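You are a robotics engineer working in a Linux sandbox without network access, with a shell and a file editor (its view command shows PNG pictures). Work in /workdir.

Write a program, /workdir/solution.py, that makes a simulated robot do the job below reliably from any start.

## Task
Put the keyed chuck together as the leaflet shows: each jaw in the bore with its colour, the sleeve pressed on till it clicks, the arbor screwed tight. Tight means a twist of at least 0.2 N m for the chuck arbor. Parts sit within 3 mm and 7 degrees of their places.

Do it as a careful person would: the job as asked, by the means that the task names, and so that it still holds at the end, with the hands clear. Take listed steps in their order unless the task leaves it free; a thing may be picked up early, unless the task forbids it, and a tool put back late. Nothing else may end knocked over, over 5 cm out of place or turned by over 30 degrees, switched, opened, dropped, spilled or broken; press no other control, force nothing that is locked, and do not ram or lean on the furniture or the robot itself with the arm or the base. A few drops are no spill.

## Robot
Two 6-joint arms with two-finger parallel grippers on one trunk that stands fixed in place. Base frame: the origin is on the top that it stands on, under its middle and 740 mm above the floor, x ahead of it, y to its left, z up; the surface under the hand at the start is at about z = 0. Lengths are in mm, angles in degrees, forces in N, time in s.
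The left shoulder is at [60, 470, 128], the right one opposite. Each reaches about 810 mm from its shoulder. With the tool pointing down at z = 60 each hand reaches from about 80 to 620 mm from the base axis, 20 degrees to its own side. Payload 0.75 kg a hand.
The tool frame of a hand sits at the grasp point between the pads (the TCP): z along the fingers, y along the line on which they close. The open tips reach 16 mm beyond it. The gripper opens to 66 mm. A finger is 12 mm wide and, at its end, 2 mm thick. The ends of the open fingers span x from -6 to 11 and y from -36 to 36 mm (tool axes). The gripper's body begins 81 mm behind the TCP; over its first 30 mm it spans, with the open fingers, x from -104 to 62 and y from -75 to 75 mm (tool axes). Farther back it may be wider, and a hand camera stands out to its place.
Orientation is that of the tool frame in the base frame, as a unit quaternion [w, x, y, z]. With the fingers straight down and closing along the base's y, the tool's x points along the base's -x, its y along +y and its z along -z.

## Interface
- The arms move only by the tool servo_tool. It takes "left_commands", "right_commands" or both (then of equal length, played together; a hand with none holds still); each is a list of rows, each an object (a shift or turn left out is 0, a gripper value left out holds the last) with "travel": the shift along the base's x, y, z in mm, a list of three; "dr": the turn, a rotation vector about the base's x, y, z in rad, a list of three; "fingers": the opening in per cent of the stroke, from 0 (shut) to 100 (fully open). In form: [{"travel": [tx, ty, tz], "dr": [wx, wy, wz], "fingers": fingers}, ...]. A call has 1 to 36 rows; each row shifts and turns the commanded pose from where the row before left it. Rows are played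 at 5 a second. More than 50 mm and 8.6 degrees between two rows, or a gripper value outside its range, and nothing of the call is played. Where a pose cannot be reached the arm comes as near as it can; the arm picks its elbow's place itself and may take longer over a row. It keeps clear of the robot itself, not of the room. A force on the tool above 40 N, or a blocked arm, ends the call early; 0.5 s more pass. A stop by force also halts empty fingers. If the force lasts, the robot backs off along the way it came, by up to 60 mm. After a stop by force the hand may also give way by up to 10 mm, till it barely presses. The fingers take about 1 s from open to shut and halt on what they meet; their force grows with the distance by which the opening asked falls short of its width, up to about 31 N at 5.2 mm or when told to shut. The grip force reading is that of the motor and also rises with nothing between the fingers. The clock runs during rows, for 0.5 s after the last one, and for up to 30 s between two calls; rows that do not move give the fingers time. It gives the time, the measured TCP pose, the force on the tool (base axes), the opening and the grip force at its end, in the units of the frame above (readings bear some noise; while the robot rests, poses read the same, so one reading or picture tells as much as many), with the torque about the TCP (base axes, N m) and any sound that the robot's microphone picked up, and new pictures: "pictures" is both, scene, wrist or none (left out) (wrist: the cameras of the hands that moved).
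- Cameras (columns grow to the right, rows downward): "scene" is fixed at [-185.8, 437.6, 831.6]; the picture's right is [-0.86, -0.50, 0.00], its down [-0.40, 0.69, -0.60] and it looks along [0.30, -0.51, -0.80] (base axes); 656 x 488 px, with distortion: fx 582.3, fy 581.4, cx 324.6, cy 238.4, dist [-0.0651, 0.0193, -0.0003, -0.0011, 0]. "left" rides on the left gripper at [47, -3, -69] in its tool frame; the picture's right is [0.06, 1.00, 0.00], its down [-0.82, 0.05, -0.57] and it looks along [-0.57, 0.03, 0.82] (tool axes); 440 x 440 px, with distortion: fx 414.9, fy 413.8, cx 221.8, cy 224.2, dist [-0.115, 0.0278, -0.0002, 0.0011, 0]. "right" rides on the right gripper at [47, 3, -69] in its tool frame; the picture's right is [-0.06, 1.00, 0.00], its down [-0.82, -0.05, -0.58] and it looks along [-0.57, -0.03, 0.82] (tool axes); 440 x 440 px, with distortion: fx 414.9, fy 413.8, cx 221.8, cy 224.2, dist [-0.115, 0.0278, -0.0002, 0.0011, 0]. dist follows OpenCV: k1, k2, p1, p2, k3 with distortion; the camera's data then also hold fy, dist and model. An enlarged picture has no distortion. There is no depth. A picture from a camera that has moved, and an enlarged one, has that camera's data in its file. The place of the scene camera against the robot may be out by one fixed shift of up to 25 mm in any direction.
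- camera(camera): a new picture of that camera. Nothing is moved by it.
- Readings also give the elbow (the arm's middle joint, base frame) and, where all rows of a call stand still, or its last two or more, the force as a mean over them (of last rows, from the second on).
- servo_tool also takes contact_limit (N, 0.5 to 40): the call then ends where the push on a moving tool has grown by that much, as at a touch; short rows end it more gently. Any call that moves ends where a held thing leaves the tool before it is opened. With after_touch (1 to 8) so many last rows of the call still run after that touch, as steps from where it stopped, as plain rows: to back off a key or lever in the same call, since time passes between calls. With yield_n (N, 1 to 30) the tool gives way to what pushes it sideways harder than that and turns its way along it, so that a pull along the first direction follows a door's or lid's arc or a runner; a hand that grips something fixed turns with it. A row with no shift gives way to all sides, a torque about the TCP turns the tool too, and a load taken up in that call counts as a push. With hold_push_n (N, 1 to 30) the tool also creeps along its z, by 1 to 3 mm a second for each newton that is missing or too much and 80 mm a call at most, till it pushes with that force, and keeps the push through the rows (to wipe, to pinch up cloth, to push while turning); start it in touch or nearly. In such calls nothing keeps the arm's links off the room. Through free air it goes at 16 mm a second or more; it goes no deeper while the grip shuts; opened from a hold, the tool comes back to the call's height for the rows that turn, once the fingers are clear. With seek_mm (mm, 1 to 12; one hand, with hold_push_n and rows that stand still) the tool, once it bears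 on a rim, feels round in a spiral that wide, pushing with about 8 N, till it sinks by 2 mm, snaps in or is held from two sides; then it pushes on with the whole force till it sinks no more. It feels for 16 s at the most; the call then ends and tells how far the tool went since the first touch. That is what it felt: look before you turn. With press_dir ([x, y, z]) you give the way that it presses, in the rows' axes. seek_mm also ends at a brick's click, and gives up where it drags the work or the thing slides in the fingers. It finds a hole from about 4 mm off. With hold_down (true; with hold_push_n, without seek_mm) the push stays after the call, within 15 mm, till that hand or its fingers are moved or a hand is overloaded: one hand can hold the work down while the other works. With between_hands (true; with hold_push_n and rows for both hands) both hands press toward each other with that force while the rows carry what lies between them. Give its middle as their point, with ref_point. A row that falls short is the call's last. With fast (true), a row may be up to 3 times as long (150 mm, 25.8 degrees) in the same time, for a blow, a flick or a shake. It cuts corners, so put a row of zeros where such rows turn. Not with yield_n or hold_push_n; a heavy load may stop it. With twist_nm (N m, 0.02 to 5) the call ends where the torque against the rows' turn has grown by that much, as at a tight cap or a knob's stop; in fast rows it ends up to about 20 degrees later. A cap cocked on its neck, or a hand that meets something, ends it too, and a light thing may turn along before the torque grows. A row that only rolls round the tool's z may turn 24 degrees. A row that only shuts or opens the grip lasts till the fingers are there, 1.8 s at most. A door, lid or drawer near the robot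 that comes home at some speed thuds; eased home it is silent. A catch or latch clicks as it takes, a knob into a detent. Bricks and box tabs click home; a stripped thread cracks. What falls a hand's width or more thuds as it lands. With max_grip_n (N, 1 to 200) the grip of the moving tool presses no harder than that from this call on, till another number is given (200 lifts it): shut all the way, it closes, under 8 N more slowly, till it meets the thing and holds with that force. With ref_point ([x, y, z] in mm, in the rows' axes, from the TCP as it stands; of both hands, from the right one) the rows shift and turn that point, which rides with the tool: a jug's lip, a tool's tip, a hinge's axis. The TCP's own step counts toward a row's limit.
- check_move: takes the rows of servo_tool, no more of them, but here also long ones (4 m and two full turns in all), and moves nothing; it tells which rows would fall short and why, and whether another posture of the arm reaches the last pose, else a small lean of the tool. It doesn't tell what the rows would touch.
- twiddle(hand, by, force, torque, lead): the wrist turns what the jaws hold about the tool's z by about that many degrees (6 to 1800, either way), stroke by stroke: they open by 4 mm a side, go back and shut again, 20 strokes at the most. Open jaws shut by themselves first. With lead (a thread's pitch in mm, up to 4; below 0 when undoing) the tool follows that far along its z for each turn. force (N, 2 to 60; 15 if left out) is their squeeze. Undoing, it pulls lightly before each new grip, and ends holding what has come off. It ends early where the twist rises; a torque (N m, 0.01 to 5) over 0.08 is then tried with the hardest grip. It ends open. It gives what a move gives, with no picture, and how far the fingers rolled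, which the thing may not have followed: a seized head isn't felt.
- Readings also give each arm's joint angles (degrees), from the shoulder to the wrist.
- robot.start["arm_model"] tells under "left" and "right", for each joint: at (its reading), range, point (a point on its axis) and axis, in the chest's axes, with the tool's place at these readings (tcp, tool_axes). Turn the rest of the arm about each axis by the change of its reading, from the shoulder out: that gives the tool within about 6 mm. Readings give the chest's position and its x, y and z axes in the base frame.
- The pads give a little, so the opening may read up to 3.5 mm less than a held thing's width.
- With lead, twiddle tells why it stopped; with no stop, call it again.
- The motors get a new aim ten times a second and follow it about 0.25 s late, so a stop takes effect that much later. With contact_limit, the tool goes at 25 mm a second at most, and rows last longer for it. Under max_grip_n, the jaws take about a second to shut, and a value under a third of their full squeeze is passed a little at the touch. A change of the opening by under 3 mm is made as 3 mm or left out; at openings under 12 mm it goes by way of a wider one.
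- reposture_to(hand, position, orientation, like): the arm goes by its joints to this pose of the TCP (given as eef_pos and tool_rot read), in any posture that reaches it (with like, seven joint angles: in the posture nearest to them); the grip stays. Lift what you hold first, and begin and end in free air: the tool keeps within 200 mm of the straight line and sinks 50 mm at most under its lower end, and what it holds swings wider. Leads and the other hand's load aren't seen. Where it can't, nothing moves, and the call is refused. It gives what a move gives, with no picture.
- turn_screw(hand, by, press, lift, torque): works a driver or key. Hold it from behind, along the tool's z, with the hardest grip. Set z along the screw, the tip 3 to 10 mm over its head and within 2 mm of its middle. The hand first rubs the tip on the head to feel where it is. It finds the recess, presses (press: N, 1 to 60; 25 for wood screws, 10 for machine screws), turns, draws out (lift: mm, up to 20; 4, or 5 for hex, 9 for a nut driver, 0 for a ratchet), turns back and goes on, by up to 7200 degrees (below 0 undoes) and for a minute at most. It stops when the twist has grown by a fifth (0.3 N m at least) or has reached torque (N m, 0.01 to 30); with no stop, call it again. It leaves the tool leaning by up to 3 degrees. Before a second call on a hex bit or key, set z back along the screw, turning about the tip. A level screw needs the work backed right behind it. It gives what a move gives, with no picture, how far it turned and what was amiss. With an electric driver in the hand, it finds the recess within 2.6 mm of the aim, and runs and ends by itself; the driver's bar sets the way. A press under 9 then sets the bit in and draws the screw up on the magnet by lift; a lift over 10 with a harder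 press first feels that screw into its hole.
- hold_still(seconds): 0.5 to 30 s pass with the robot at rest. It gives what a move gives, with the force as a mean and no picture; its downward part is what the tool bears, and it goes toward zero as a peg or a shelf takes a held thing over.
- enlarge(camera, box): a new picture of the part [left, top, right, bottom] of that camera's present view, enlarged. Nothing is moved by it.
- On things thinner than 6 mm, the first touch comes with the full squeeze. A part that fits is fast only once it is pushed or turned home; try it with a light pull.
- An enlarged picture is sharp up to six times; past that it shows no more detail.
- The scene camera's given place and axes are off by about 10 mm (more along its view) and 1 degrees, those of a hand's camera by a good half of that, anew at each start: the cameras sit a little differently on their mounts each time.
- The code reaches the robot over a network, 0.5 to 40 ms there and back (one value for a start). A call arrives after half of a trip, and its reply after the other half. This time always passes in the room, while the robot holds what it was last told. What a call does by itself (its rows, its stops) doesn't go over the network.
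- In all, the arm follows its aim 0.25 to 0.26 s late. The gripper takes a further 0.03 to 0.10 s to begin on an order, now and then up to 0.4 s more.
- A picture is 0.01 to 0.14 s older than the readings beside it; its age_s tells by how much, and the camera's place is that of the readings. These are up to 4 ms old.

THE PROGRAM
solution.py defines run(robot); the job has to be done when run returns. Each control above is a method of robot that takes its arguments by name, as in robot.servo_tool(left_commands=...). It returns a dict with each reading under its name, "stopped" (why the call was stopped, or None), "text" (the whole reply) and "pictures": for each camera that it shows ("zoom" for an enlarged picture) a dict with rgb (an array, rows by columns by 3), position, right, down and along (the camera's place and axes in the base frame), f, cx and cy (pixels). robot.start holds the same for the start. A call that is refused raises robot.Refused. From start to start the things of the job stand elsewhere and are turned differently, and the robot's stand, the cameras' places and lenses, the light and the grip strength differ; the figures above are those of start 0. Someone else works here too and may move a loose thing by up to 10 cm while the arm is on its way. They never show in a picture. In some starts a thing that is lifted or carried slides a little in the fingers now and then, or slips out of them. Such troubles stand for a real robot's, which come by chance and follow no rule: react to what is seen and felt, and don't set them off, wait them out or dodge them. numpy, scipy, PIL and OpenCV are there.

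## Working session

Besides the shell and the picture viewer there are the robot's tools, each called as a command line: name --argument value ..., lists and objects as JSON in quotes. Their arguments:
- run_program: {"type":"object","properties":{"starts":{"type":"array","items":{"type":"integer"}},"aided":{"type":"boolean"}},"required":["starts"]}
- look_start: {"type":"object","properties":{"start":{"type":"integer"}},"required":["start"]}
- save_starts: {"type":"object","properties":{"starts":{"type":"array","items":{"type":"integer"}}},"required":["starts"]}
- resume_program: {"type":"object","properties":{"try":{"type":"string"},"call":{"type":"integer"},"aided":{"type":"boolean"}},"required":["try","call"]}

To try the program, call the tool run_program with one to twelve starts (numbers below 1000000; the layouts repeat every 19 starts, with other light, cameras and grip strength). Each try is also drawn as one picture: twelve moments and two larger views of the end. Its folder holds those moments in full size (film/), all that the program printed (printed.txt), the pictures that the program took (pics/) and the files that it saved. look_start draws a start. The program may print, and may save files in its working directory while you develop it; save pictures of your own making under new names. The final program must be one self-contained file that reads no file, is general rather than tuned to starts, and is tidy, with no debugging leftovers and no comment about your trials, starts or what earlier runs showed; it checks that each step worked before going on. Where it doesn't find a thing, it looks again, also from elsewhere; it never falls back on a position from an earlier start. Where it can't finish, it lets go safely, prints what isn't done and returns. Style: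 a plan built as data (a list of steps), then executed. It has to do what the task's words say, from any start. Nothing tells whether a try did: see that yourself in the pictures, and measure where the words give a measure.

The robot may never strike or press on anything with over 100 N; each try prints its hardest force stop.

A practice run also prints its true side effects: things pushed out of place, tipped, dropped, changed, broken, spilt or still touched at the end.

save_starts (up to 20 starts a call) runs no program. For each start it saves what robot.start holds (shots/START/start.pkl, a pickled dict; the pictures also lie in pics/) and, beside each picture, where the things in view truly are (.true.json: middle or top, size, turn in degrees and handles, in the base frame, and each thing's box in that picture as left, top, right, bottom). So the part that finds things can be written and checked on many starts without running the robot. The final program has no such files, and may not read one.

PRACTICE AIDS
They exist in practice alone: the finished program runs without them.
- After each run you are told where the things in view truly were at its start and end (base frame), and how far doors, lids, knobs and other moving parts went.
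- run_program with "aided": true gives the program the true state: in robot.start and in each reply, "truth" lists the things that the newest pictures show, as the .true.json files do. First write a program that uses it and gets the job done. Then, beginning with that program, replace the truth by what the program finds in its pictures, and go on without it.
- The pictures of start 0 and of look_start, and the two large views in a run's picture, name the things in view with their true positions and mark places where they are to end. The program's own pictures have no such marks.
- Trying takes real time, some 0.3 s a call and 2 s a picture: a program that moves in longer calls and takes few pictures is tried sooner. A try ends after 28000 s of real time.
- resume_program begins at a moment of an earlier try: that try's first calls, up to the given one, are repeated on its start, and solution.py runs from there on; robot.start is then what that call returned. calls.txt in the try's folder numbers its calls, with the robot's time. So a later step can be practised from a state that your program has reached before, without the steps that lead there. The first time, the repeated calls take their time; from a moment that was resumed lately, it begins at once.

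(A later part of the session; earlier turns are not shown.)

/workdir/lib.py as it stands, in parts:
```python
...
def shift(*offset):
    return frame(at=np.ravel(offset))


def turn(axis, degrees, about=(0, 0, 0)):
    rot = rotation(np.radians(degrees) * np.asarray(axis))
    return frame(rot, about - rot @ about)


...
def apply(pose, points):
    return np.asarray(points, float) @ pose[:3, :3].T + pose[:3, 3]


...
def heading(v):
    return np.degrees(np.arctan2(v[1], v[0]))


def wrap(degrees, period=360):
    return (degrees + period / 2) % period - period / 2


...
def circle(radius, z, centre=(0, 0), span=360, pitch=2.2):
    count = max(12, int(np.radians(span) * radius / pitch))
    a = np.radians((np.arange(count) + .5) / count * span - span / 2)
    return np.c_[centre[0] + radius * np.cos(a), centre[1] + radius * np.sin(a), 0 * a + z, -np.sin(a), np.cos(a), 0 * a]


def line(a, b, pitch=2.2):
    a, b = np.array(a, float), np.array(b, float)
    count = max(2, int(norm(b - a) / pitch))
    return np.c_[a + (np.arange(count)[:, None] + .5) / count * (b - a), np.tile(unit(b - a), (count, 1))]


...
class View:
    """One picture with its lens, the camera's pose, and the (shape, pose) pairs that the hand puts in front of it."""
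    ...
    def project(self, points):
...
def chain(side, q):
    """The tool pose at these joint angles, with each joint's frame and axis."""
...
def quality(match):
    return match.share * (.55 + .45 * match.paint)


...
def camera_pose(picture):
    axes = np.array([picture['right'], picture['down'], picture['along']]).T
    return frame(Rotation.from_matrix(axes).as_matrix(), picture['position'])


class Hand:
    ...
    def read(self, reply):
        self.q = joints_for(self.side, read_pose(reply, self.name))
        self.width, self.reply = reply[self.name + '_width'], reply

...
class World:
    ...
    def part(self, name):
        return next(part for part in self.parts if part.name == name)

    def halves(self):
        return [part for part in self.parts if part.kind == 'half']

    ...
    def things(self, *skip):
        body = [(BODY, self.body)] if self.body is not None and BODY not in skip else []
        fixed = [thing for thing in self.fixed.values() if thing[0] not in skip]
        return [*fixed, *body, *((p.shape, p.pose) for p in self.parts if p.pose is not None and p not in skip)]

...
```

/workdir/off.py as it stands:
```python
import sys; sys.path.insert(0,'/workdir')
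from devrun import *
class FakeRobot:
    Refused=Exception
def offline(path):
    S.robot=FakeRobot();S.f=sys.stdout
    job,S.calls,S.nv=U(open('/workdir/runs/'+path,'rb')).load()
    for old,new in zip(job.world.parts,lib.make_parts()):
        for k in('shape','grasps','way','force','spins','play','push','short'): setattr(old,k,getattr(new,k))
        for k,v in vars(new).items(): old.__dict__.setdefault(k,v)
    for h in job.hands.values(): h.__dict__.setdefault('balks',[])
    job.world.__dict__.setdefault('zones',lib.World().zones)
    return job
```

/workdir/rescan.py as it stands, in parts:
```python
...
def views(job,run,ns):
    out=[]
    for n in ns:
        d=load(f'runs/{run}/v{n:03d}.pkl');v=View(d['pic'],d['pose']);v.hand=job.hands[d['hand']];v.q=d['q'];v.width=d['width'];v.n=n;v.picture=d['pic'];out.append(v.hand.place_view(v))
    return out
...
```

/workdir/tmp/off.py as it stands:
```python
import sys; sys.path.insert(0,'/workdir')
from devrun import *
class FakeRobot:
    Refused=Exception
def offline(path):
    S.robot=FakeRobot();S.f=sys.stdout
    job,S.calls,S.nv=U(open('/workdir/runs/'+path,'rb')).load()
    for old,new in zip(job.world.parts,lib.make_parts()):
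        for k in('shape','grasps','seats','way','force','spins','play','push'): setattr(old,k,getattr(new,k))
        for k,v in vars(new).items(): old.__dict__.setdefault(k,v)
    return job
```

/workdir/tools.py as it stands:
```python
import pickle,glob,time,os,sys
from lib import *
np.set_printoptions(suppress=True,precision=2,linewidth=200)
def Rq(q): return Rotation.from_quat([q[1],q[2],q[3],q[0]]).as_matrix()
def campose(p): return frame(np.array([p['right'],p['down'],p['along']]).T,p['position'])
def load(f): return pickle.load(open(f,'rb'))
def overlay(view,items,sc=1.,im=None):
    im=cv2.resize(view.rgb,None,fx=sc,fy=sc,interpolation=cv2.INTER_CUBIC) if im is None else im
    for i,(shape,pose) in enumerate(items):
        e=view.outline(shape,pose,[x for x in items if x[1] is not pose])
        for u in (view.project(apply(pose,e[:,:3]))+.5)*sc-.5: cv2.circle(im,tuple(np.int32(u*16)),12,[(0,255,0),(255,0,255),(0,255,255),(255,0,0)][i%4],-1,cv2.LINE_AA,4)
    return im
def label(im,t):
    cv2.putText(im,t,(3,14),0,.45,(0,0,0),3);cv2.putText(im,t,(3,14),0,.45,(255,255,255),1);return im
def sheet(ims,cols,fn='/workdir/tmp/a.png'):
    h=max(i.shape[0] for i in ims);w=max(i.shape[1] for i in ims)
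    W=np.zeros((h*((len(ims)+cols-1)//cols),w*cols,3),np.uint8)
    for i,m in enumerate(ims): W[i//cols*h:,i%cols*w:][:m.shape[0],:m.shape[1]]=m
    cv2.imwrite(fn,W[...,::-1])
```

View /workdir/tmp/a.png

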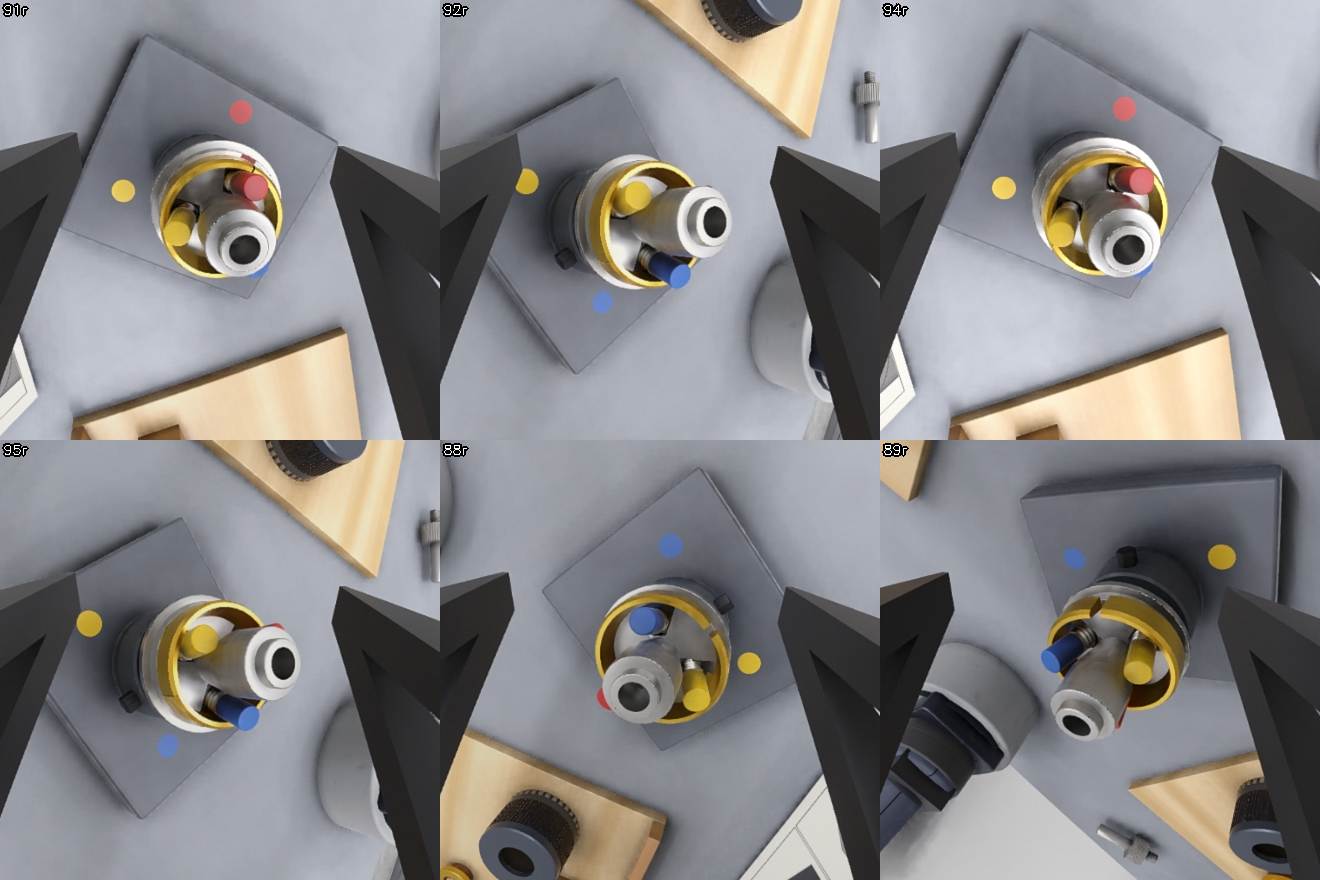

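```bash
cd /workdir && cat > an21.py <<'E'
from rescan import *
for run in sorted(glob.glob('runs/046_*')):
    run=run[5:];L=open(f'runs/{run}/out.txt').read().split('\n')
    cks=sorted(int(f.split('_')[-1][:-4]) for f in glob.glob(f'runs/{run}/ck_[0-9]*.pkl'))
    for i,l in enumerate(L):
        if 'inspect first nut half second' in l:
            call=int(l[1:].split()[0]);ns=sorted({int(x) for m in L[i:i+8] for x in re.findall(r'v\[(\d+)\]',m)})[:2]
            job=offline(f'{run}/ck_{min(c for c in cks if c>call)}.pkl');w=job.world;vs=views(job,run,ns)
            w.part('sleeve').pose=None
            T=load(f'runs/{run}/v{ns[1]:03d}.pkl')['truth'];b=tr('chuck body',T)[0]
            tp=[]
            for t in tr('split nut',T):
                c=apply(turn(Z,-b['yaw']),np.array(t['centre'])-np.r_[b['centre'][:2],0]);y=t['yaw']-b['yaw']
                tp.append(shift(c[0],c[1],62)@turn(Z,y)@shift(-12.3,0,0))
            print(run,ns,[pp(p) for p in tp])
            for k,p in enumerate(tp):
                h=w.halves()
                h[0].pose,h[1].pose=w.body@p,w.body@tp[-1-k]
                ms=[fit(vs,HALF,w.body@p@turn(Z,a),(4,2.5),w.things(h[0]),(6,4,3,2)) for a in (0,-12,-6,6,12)]
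                print('    ',*[f'{quality(m):.3f}@{wrap(heading((inv(w.body@p)@m.pose)[:3,0])):.0f}/{(inv(w.body@p)@m.pose)[2,3]:.1f}' for m in ms])
E
python an21.py
```

```text
046_start1 [93, 94] ['[-0.7  1.  62. ] t0@0 x178', '[ 1.6 -0.8 62. ] t0@0 x-1']
     0.565@-1/-0.2 0.502@-9/0.2 0.481@-6/-0.0 0.467@5/0.3 0.454@10/0.0
     0.585@1/-0.9 0.488@-12/-0.3 0.539@-5/-0.7 0.552@7/-0.5 0.529@14/-0.6
046_start1 [96, 97] ['[-0.3 -0.5 62. ] t0@0 x175', '[ 0.7  1.2 62. ] t0@0 x-2']
     0.632@-0/0.2 0.449@-14/0.9 0.470@-5/0.8 0.585@7/0.2 0.569@7/0.0
     0.570@1/-0.4 0.516@-12/-0.0 0.526@-5/-0.0 0.564@1/-0.2 0.481@12/-0.1
046_start1 [120, 121] ['[ 0.7  0.8 62. ] t0@0 x179', '[-0.2  0.5 62. ] t0@0 x-1']
     0.632@-0/0.1 0.479@-13/0.6 0.538@-2/0.3 0.629@1/0.1 0.561@11/0.1
     0.564@-0/-0.2 0.566@-14/-0.0 0.516@-6/-0.1 0.540@1/-0.0 0.463@12/-0.1
046_start1 [123, 124] ['[ 0.5  0.5 62. ] t0@0 x-172', '[-1.   0.4 62. ] t0@0 x8']
     0.605@0/-0.2 0.589@-10/-0.1 0.590@-2/-0.1 0.560@3/-0.2 0.547@14/-0.5
     0.553@1/-0.5 0.521@-12/-0.8 0.553@-2/-0.7 0.538@6/-0.7 0.527@12/-0.4
046_start1 [126, 127] ['[-0.2  0.1 62. ] t0@0 x178', '[-0.7 -0.6 62. ] t0@0 x-2']
     0.501@-0/-0.2 0.454@-12/-0.4 0.456@-7/-0.4 0.494@5/-0.6 0.503@12/-0.5
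     0.526@0/-0.1 0.488@-9/-0.1 0.484@-5/0.1 0.489@8/-0.0 0.494@12/-0.1
046_start2 [88, 89] ['[ 2.  -1.5 62. ] t0@0 x-1', '[-2.5 -1.5 62. ] t0@0 x-178']
     0.636@0/-0.5 0.552@-10/-0.2 0.542@-6/-0.1 0.520@8/-0.3 0.541@11/-0.3
     0.716@-0/-0.5 0.675@-12/-0.2 0.671@-6/-0.2 0.644@10/-0.5 0.654@10/-0.6
046_start2 [91, 92] ['[-0.2 -1.5 62. ] t0@0 x-1', '[ 0.7 -1.4 62. ] t0@0 x-180']
     0.503@1/-0.8 0.505@-12/-0.9 0.504@-6/-0.9 0.433@5/-0.6 0.409@14/-0.7
     0.636@0/-0.8 0.571@-12/-0.7 0.579@-6/-0.8 0.605@5/-0.6 0.619@14/-0.9
046_start2 [94, 95] ['[-0.1 -0.2 62. ] t0@0 x-7', '[ 1.5 -0.2 62. ] t0@0 x173']
     0.512@1/-0.8 0.499@-11/-0.9 0.473@-5/-1.0 0.422@8/-0.6 0.376@13/-0.7
     0.603@0/-0.7 0.550@-14/-0.6 0.593@-2/-0.8 0.587@7/-0.9 0.578@13/-0.5
046_start3 [88, 89] ['[ 2.6  0.9 62. ] t0@0 x29', '[ 0.4 -1.1 62. ] t0@0 x-150']
     0.497@-0/-0.6 0.490@-8/-0.2 0.499@-7/-0.1 0.440@7/-0.5 0.454@14/-0.5
     0.600@0/-0.6 0.544@-12/-0.2 0.589@-1/-0.4 0.491@7/-0.4 0.484@13/-0.2
046_start3 [91, 92] ['[ 1.6 -0.8 62. ] t0@0 x-2', '[ 2.  -0.8 62. ] t0@0 x179']
     0.527@2/-0.1 0.482@-10/-0.0 0.505@-1/-0.0 0.473@7/-0.2 0.456@14/-0.1
     0.581@1/-0.1 0.488@-10/-0.1 0.590@-1/-0.1 0.516@6/0.1 0.514@12/-0.1
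046_start4 [83, 84] ['[ 4.   3.2 62. ] t0@0 x-3', '[-0.7 -0.1 62. ] t0@0 x-180']
     0.608@0/0.2 0.496@-15/0.3 0.501@-5/0.0 0.554@4/0.6 0.516@12/0.6
     0.604@0/0.0 0.534@-11/0.4 0.510@-10/0.6 0.577@3/0.4 0.531@10/0.4
046_start4 [86, 87] ['[ 1.1 -1.  62. ] t0@0 x1', '[ 0.2  0.5 62. ] t0@0 x-179']
     0.644@1/-0.8 0.593@-14/-0.2 0.598@-3/-0.4 0.621@3/-0.3 0.595@14/-0.2
     0.559@-0/-0.3 0.470@-12/-0.6 0.529@-4/-1.0 0.495@4/-0.2 0.489@10/-1.1
046_start5 [83, 84] ['[ 0.8 -0.3 62. ] t0@0 x-1', '[-1.  -0.5 62. ] t0@0 x180']
     0.555@1/-0.2 0.530@-11/-0.2 0.546@-5/-0.0 0.502@7/-0.1 0.480@12/0.2
     0.612@-1/-0.1 0.504@-14/-0.1 0.560@-3/0.4 0.598@5/0.1 0.599@12/-0.1
046_start5 [88, 89] ['[ 0.8 -0.3 62. ] t0@0 x-1', '[-1.  -0.5 62. ] t0@0 x180']
     0.561@1/-0.9 0.483@-11/-0.6 0.535@-7/-0.8 0.506@7/-0.7 0.444@11/-0.4
     0.532@0/-0.9 0.483@-13/-0.7 0.507@-5/-0.8 0.516@5/-0.6 0.493@11/-0.7
046_start5 [91, 92] ['[-0.1  0.1 62. ] t0@0 x-2', '[-0.1 -0.7 62. ] t0@0 x180']
     0.531@0/-0.3 0.492@-12/-0.1 0.492@-6/0.2 0.509@4/-0.5 0.439@11/0.1
     0.518@1/-0.4 0.486@-11/0.2 0.499@-3/-0.1 0.487@6/-0.6 0.488@11/-0.5
046_start6 [119, 120] ['[ 3.  -0.3 62. ] t0@0 x1', '[-1.8 -0.5 62. ] t0@0 x-179']
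     0.560@-1/-0.4 0.463@-13/-0.6 0.561@-1/-0.5 0.490@4/-0.3 0.509@11/-0.5
     0.674@-2/-0.9 0.618@-14/-0.9 0.678@-2/-0.9 0.573@3/-0.6 0.588@11/-0.7
046_start6 [122, 123] ['[ 0.1 -0.9 62. ] t0@0 x1', '[ 0.1 -0.1 62. ] t0@0 x-179']
     0.475@-2/0.1 0.378@-14/-0.1 0.418@-5/-0.1 0.436@1/-0.3 0.375@10/-0.1
     0.698@-1/0.7 0.628@-12/0.1 0.698@-3/0.2 0.643@8/0.0 0.637@12/0.0
```

```bash
cd /workdir && W=190 ./s 046_start5 | sed -n '/STEP sleeve/,/STEP arbor/p'; grep -n -B14 -A8 'upper arm' runs/046_start5/out.txt | cut -c1-200 | head -50; W=190 ./s 046_start6 | sed -n '/STEP yellow/,/STEP blue/p'
```

```text
587:[232 511s] STEP sleeve real587
593:[237 528s]    MOVE 1.1 right [ 138.5 -116.    43.1] lean22@-70 y20 w 55 rest None from [ 137.3 -112.8    8.8] t0@67 x0
599:[245 543s]   !! stopped in row 6 (right hand): the held thing left the tool; the commanded pose is now the measured one
600:[245 543s] TROUBLE the right arm was stopped: stopped in row 6 (right hand): the held thing left the tool; the commanded pose is now the measured one
602:[247 544s] STEP closing of the nut real608
611:[252 555s]    ASTRAY first nut half 1.18 1.20 [-0.9 -0.4 61.3] t1@-41 x-180 true [13.1 -0.5 67. ] y-1 t0 [-13.3  -0.5  67. ] y-180 t0
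612:[252 555s]    ASTRAY second nut half 0.74 0.90 [ 0.3 -0.4 61.2] t1@-173 x-0 true [13.1 -0.5 67. ] y-1 t0 [-13.3  -0.5  67. ] y-180 t0
614:[252 555s]    orbit right [177.   29.3  78.8] lean30@-74 y16 .. [177.   29.3  78.8] lean30@-74 y16
625:[265 584s]    ASTRAY first nut half 0.55 0.88 [ 0.4 -0.  61.7] t0@-26 x-179 true [12.2 -0.3 67. ] y-2 t0 [-12.4  -0.7  67. ] y-180 t0
626:[265 584s]    ASTRAY second nut half 0.68 1.39 [-0.6  0.3 62.2] t1@-50 x1 true [12.2 -0.3 67. ] y-2 t0 [-12.4  -0.7  67. ] y-180 t0
627:[265 584s] STEP sleeve real646
635:[285 619s]    MOVE 1.1 right [ 132.7 -116.3   43.2] lean22@20 y110 w 55 rest None from [ 129.4 -117.4    8.9] t0@-89 x10
708:[309 662s]    slide_in True [-0.1  0.2 -0.3] 0.1deg
731:[316 674s]    ASTRAY sleeve 2.13 0.35 [-0.4  0.1 58.9] t0@67 x-0 true [ 0.  0. 78.] y92 t0
732:[316 674s] STEP click of the sleeve real727
741:[332 698s]   !!  heard: snap
742:[334 700s]    pressed True
749:[339 708s]    ASTRAY sleeve 1.17 0.06 [-0.2 -0.  58. ] t0@62 x-0 true [ 0.  0. 76.] y93 t0
750:[339 708s] STEP back ring real750
755:[342 717s]   !! stopped in row 12 (right hand): the arm was blocked (upper arm on something outside); the commanded pose is now the measured one the right upper arm leant on something, u
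756:[342 717s] TROUBLE the right arm was stopped: stopped in row 12 (right hand): the arm was blocked (upper arm on something outside); the commanded pose is now the measured one
758:[343 718s]   !!  hardest press of base, trunk or arm so far: 44 N
759:[344 718s]   !!  hardest press of base, trunk or arm so far: 44 N
760:[344 718s] STEP back ring real757
765:[345 722s]   !!  hardest press of base, trunk or arm so far: 44 N
766:[347 725s]   !!  hardest press of base, trunk or arm so far: 44 N
768:[348 725s]    MOVE 4.0 right [ 108.3 -245.8   34. ] lean15@20 y110 w 32 rest None from [ 104.6 -247.2   17. ] t0@-5 x-70
770:[349 730s]   !!  hardest press of base, trunk or arm so far: 44 N
771:[350 731s]   !!  hardest press of base, trunk or arm so far: 44 N
773:[352 733s]   !!  hardest press of base, trunk or arm so far: 44 N
774:[353 734s]   !!  hardest press of base, trunk or arm so far: 44 N
776:[354 736s]   !!  hardest press of base, trunk or arm so far: 44 N
777:[355 738s]   !!  hardest press of base, trunk or arm so far: 44 N
778:[356 739s]   !!  hardest press of base, trunk or arm so far: 44 N
779:[357 740s]   !!  hardest press of base, trunk or arm so far: 44 N
780:[358 742s]   !!  hardest press of base, trunk or arm so far: 44 N
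781:[359 743s]   !!  hardest press of base, trunk or arm so far: 44 N
782:[360 744s]   !!  hardest press of base, trunk or arm so far: 44 N
784:[361 746s]   !!  hardest press of base, trunk or arm so far: 44 N
786:[362 748s]   !!  hardest press of base, trunk or arm so far: 44 N
803:[364 754s]   !!  hardest press of base, trunk or arm so far: 44 N
820:[366 758s]   !!  hardest press of base, trunk or arm so far: 44 N
838:[368 761s]   !!  hardest press of base, trunk or arm so far: 44 N
856:[370 764s]   !!  hardest press of base, trunk or arm so far: 44 N
857:[371 765s]   !!  hardest press of base, trunk or arm so far: 44 N
858:[372 766s]   !!  hardest press of base, trunk or arm so far: 44 N
859:[373 768s]   !!  hardest press of base, trunk or arm so far: 44 N
860:[374 769s]   !!  hardest press of base, trunk or arm so far: 44 N
861:[375 771s]   !!  hardest press of base, trunk or arm so far: 44 N
862:[376 772s]   !!  hardest press of base, trunk or arm so far: 44 N
863:[377 773s]   !!  hardest press of base, trunk or arm so far: 44 N
864:[378 775s]   !!  hardest press of base, trunk or arm so far: 44 N
866:[379 776s]   !!  hardest press of base, trunk or arm so far: 44 N
867:[380 777s]   !!  hardest press of base, trunk or arm so far: 44 N
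868:[380 777s]    slide_in True [-0.5 -0.4 -0.8] 0.5deg
884:[382 779s]   !!  hardest press of base, trunk or arm so far: 44 N
885:[383 781s]   !!  hardest press of base, trunk or arm so far: 44 N
889:[384 784s]   !!  hardest press of base, trunk or arm so far: 44 N
890:[385 785s]   !!  hardest press of base, trunk or arm so far: 44 N
893:[387 789s]   !!  hardest press of base, trunk or arm so far: 44 N
896:[388 789s]    ASTRAY back ring 0.48 0.09 [-0.3 -0.3 95.9] t0@65 x0 true [-0.2 -1.  99. ] y70 t0
897:[388 789s] STEP arbor real811
741-[332 698s]   !!  heard: snap
742-[334 700s]    pressed True
743-[334 700s] inspect sleeve cpu203
744-[334 700s] hand_at_chuck cpu203
745-[337 704s]    fit see_body BODY v[112] sh0.82 p0.98 n261 d[-0.   0.1  0.4] r[ 0.2 -0.1  0.1]
746-[337 704s]    fit see_body BODY v[112] sh0.82 p0.98 n265 d[0.  0.  0.1] r[ 0. -0.  0.]
747-[339 708s]    fit see_body BODY v[113] sh0.81 p0.98 n269 d[0.2 0.3 0.3] r[ 0.1 -0.1 -0.3]
748-[339 708s]    fit see_body BODY v[113] sh0.80 p0.98 n272 d[0.  0.2 0.1] r[ 0. -0. -0.]
749-[339 708s]    ASTRAY sleeve 1.17 0.06 [-0.2 -0.  58. ] t0@62 x-0 true [ 0.  0. 76.] y93 t0
750-[339 708s] STEP back ring real750
751-[339 708s] CHECKPOINT 339
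752-[339 708s] install  cpu205
753-[339 708s] fetch back ring cpu205
754-[339 708s] locate back ring cpu205
755:[342 717s]   !! stopped in row 12 (right hand): the arm was blocked (upper arm on something outside); the commanded pose is now the measured one the right upper arm leant on something, up to 44 N 
756:[342 717s] TROUBLE the right arm was stopped: stopped in row 12 (right hand): the arm was blocked (upper arm on something outside); the commanded pose is now the measured one
757-[342 717s] recover cpu205
758-[343 718s]   !!  hardest press of base, trunk or arm so far: 44 N
759-[344 718s]   !!  hardest press of base, trunk or arm so far: 44 N
760-[344 718s] STEP back ring real757
761-[344 718s] CHECKPOINT 344
762-[344 718s] install  cpu206
763-[344 718s] fetch back ring cpu206
764-[344 718s] locate back ring cpu206
162:[107 250s] STEP yellow jaw real302
168:[111 259s]    MOVE 6.1 left [199.9 246.9  70. ] lean15@138 y-132 w 9 rest None from [202.5 244.6   9. ] t0@-39 x-82
241:[135 313s]    slide_in True [ 0.5 -0.7 -0.2] 0.4deg
264:[143 327s]    ASTRAY yellow jaw 2.67 1.60 [-5.6 -2.5 31.6] t15@-147 x-150 true [-10.2  -5.7  56. ] y-92 t15
271:[155 346s]    pressed False
278:[160 355s]    ASTRAY yellow jaw 2.61 1.35 [-5.7 -3.  31.4] t14@-146 x-150 true [-10.1  -6.7  56. ] y-92 t14
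285:[174 377s]    pressed False
293:[184 396s]    slide_in False [-5.6  5.5 33.5] 0.6deg
294:[188 402s]    slide_in False [-7.  10.3 42.2] 0.6deg
309:[189 402s] TROUBLE the yellow jaw does not sit in its place
329:[197 420s]    slide_in False [ -2.9   4.8 -22.1] 1.4deg
331:[200 424s] STEP yellow jaw real424
343:[233 497s]    MOVE 11.6 left [175.1 266.6  49.4] lean32@-85 y150 w 9 rest None from [197.5 315.7  34.6] t86@-119 x63
365:[244 519s] TROUBLE the yellow jaw cannot be fitted as it is held
385:[258 550s]    slide_in True [-1.3  2.7 -1.5] 0.5deg
387:[261 554s] STEP yellow jaw real560
394:[266 564s]    MOVE 15.8 left [150.6 252.   26.2] lean30@89 y-1 w 9 rest None from [149.5 199.4  13.4] t90@89 x4
467:[288 610s]    slide_in True [-1.4 -0.9  0.5] 0.2deg
490:[296 622s]    ASTRAY yellow jaw 2.42 2.60 [-5.5 -3.4 30.7] t16@-154 x-150 true [-11.   -6.2  56. ] y-142 t16
491:[296 622s] STEP blue jaw real625
```

```bash
cd /workdir && cat sends.py; cat src/d_model.py | head -70
```

```text
from tools import *
S=load(glob.glob('runs/'+sys.argv[1]+'*')[0]+'/sends.pkl');a,b=int(sys.argv[2]),int(sys.argv[3])
for s in S:
    if a<=s['call']<=b: print(s['call'],s['who'][:8],'ask',(s['cmd'][-1]-s['q0']).round(2),'got',(s['q']-s['q0']).round(2),'P',s['P'][:3,3].round(1),'F',np.round(s['F'],0),len(s['cmd']))


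# ---------------------------------------------------------------- the arms' kinematics and their calibration

SIDES = {'left': 1, 'right': -1}
UPPER_ARM, FOREARM, HAND = np.array([60., 0, 300]), 300., 199.7
JOINT_LOW, JOINT_HIGH = np.array([-30, -95, 28, -100, 15, -165]), np.array([74.5, 66, 160, 100, 121, 165])
MASSES = [(1, 1., (15, 0, 190)), (2, .5, (0, 0, 100)), (2, .5, (0, 0, 260)), (4, .4, (0, 0, 40)), (5, .7, (-10, 0, 110))]


def shoulder(side):
    return np.array([60., 470 * side, 128])


def chain(side, q):
    """The tool pose at these joint angles, with each joint's frame and axis."""
    axes = [-side * Z, Y, Y, -side * Z, Y, -side * Z]
    links = [shoulder(side), (0, 0, 0), UPPER_ARM, Z * FOREARM, (0, 0, 0), (0, 0, 0)]
    frames, pose = [], np.eye(4)
    for axis, link, value in zip(axes, links, q):
        pose = pose @ frame(rotation(np.radians(value) * axis), link)
        frames.append(pose)
    return pose @ shift(Z * HAND), np.array(frames), np.array([f[:3, :3] @ axis for f, axis in zip(frames, axes)])


def joints_for(side, poses):
    """Joint angles for one tool pose or a stack of them."""
    wrist = poses[..., :3, 3] - HAND * poses[..., :3, 2] - shoulder(side)
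    swing, span, upper = np.arctan2(wrist[..., 1], wrist[..., 0]), norm(wrist, axis=-1), norm(UPPER_ARM)
    lean = np.arccos(wrist[..., 2] / span)
    first, second = (np.arccos(np.clip((a * a + span * span - b * b) / (2 * a * span), -1, 1)) for a, b in ((upper, FOREARM), (FOREARM, upper)))
    first, second = lean - first - np.arctan2(*UPPER_ARM[::2]), lean + second
    c, s, cf, sf = np.cos(swing), np.sin(swing), np.cos(second), np.sin(second)
    forearm = np.stack([np.stack(row, -1) for row in ((c * cf, s * cf, -sf), (-s, c, 0 * c), (c * sf, s * sf, cf))], -2)
    m = forearm @ poses[..., :3, :3]
    twist, roll = np.arctan2(m[..., 1, 2], m[..., 0, 2]), np.arctan2(m[..., 2, 1], -m[..., 2, 0])
    return np.degrees(np.stack([-side * swing, first, second - first, -side * twist, np.arccos(m[..., 2, 2]), -side * roll], -1))


def joint_margin(q):
    return np.minimum(q - JOINT_LOW, JOINT_HIGH - q).min(-1)


def weight_torques(side, q):
    """The torque of the arm's own weight on each joint, in N m."""
    _, frames, axes = chain(side, q)
    torques = np.zeros(6)
    for link, mass, place in MASSES:
        levers = apply(frames[link], place) - frames[:link + 1, :3, 3]
        torques[:link + 1] += (np.cross(levers, -Z * mass * 9.81e-3) * axes[:link + 1]).sum(1)
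    return torques


def twists(pose, axes, points):
    """Steps of a pose, in its own frame, per degree about each of the axes."""
    return np.radians(np.c_[axes @ pose[:3, :3], np.cross(axes, pose[:3, 3] - points) @ pose[:3, :3]]).T


class ArmModel:
    """Where an arm's camera truly is for given joint readings.

    Its 30 numbers, six of each: joint offsets, joint gains, sag per N m, the base's error and the camera mount's error.
    """
    SPREAD = np.array([[3] * 6, [.6] * 6, [.01, .1, .15, .6, .5, .3], [.2, .2, .2, 1.5, 1.5, 1.5], [.6, .6, .6, 5, 5, 5]]).ravel()
    MIDDLE, SCALE = np.array([62, 10, 90, 20, 88, 20]), np.r_[[np.radians(1)] * 3, 1, 1, 1]

    def __init__(self, side, mount):
        self.side, self.mount, self.errors = side, mount, np.zeros((5, 6))

    def causes(self, q):
```

```bash
cd /workdir && cat > an22.py <<'E'
from tools import *
S=load('runs/046_start5/sends.pkl')
for s in S:
    if 338<=s['call']<=347:
        print(s['call'],s['h'],s['who'],s['q0'].round(),'->',s['cmd'][-1].round(),'got',s['q'].round(),len(s['cmd']))
        if not s['ok']:
            for q in s['cmd']: print('     ',q.round(),chain(-1,q)[1][2][:3,3].round())
# envelope of all joint values used without a block
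for side in('left','right'):
    Q=np.vstack([s['q'] for f in glob.glob('runs/04[3-6]*/sends.pkl') for s in load(f) if s['h']==side and s['ok']])
    print(side,Q.min(0).round(),Q.max(0).round())
    for lo in range(-30,80,15):
        m=(Q[:,0]>=lo)&(Q[:,0]<lo+15)
        if m.any(): print('  q1',lo,'q2 min',Q[m,1].min().round(),m.sum())
E
python an22.py; grep -h -m1 "upper arm leant" runs/046_start5/out.txt | cut -c150-600; grep -l "upper arm\|forearm\|leant" runs/*/out.txt
```

```text
338 right go [71. 14. 89. 25. 56. 85.] -> [ 53.  35.  73.  63.  84. 109.] got [ 53.  34.  73.  62.  84. 109.] 15
340 right go [ 53.  34.  73.  62.  84. 109.] -> [ 65.  -7. 128.  22.  77.  58.] got [ 65.  -7. 128.  22.  77.  58.] 16
342 right go [ 65.  -7. 128.  22.  77.  58.] -> [ 65. -32. 149.  20.  59.  20.] got [ 65. -31. 149.  20.  59.  20.] 12
      [ 65. -11. 131.  21.  74.  53.] [  60. -470.  434.]
      [ 65. -15. 134.  21.  71.  47.] [  52. -487.  433.]
      [ 65. -18. 137.  21.  69.  42.] [  44. -504.  432.]
      [ 65. -22. 140.  20.  66.  36.] [  36. -521.  429.]
      [ 65. -26. 144.  20.  64.  31.] [  29. -538.  425.]
      [ 65. -29. 147.  20.  61.  25.] [  21. -555.  419.]
      [ 65. -31. 148.  20.  59.  22.] [  17. -565.  416.]
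      [ 65. -32. 149.  20.  59.  21.] [  15. -569.  414.]
      [ 65. -33. 150.  20.  58.  20.] [  14. -571.  413.]
      [ 65. -33. 150.  20.  58.  20.] [  14. -571.  413.]
      [ 65. -33. 150.  20.  58.  20.] [  14. -571.  413.]
      [ 65. -32. 149.  20.  59.  20.] [  15. -568.  414.]
343 left recover [ 19. -31. 113.   2. 105.  17.] -> [ 19. -31. 113.   2. 105.  17.] got [ 19. -31. 113.   2. 105.  18.] 1
344 right recover [ 65. -31. 149.  20.  59.  20.] -> [ 65. -31. 149.  20.  59.  20.] got [ 65. -31. 149.  20.  59.  20.] 1
345 right go [ 65. -31. 149.  20.  59.  20.] -> [ 68.  -8. 128.  15.  79.  33.] got [ 68.  -8. 129.  15.  79.  33.] 9
347 right go [ 68.  -8. 129.  15.  79.  33.] -> [ 65.   9. 115.  22.  85.  97.] got [ 65.   9. 115.  22.  85.  97.] 15
left [  -4.  -45.   30.  -52.   18. -158.] [ 75.  52. 160. 102. 121. 163.]
  q1 -15 q2 min -9.0 6
  q1 0 q2 min -22.0 25
  q1 15 q2 min -32.0 248
  q1 30 q2 min -31.0 184
  q1 45 q2 min -45.0 410
  q1 60 q2 min -32.0 1712
  q1 75 q2 min 23.0 1
right [   0.  -36.   30.  -29.   25. -160.] [ 74.  65. 153.  94. 120. 163.]
  q1 0 q2 min -8.0 21
  q1 15 q2 min -31.0 206
  q1 30 q2 min -36.0 155
  q1 45 q2 min -29.0 293
  q1 60 q2 min -31.0 1283
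right upper arm leant on something, up to 44 N hardest press of base, trunk or arm so far: 44 N
runs/046_start5/out.txt
```

View /workdir/runs/046_start5/film.png

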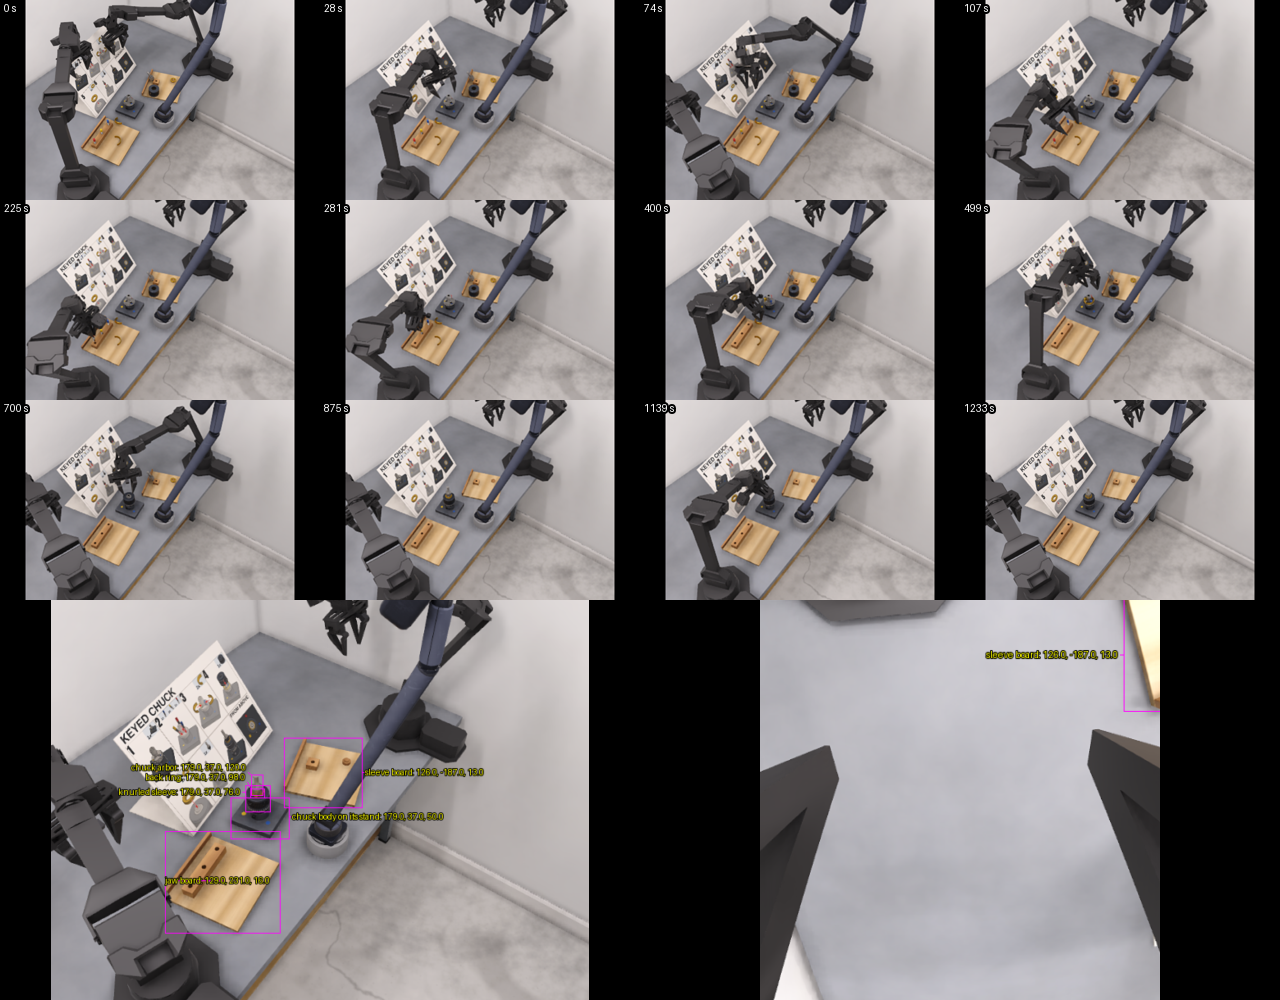

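```bash
cd /workdir && cat > an23.py <<'E'
from tools import *
ims=[]
for n in (0,1,2,3,5,7,9,12,16):
    st=load(f'shots/{n}/start.pkl');p=st['pictures']['scene'];v=View(p,camera_pose(p));im=v.rgb.copy()
    for y,c in((-600,(255,0,0)),(-650,(0,255,0)),(-700,(0,0,255))):
        for u in v.project(line((-50,y,0),(700,y,0),12)[:,:3]): cv2.circle(im,tuple(np.int32(u)),0,c,-1)
    ims.append(label(cv2.resize(im[:230,180:620],None,fx=1,fy=1),str(n)))
sheet(ims,3)
for f in sorted(glob.glob('runs/04[3-6]*/sends.pkl')):
    out=[]
    for side,sg in(('left',1),('right',-1)):
        Q=np.vstack([s['q'] for s in load(f) if s['h']==side]);out.append((470-300*np.sin(np.radians(Q[:,1]))*np.sin(np.radians(Q[:,0]))).max().round())
    print(f[5:-10],out,end='; ')
E
python an23.py
```

```text
043_start0 [np.float64(572.0), np.float64(606.0)]; 043_start1 [np.float64(598.0), np.float64(573.0)]; 043_start2 [np.float64(576.0), np.float64(572.0)]; 043_start3 [np.float64(587.0), np.float64(574.0)]; 043_start4 [np.float64(591.0), np.float64(575.0)]; 043_start5 [np.float64(574.0), np.float64(569.0)]; 044_start1 [np.float64(591.0), np.float64(571.0)]; 044_start11 [np.float64(572.0), np.float64(573.0)]; 044_start14 [np.float64(570.0), np.float64(572.0)]; 044_start2 [np.float64(574.0), np.float64(571.0)]; 044_start6 [np.float64(575.0), np.float64(571.0)]; 044_start7 [np.float64(572.0), np.float64(571.0)]; 044_start8 [np.float64(594.0), np.float64(570.0)]; 045_start10 [np.float64(573.0), np.float64(570.0)]; 045_start15 [np.float64(588.0), np.float64(570.0)]; 045_start16 [np.float64(568.0), np.float64(570.0)]; 045_start17 [np.float64(571.0), np.float64(570.0)]; 045_start18 [np.float64(580.0), np.float64(573.0)]; 045_start9 [np.float64(572.0), np.float64(570.0)]; 046_start1 [np.float64(601.0), np.float64(606.0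)]; 046_start2 [np.float64(591.0), np.float64(571.0)]; 046_start3 [np.float64(571.0), np.float64(597.0)]; 046_start4 [np.float64(590.0), np.float64(609.0)]; 046_start5 [np.float64(573.0), np.float64(611.0)]; 046_start6 [np.float64(645.0), np.float64(570.0)]; 
```

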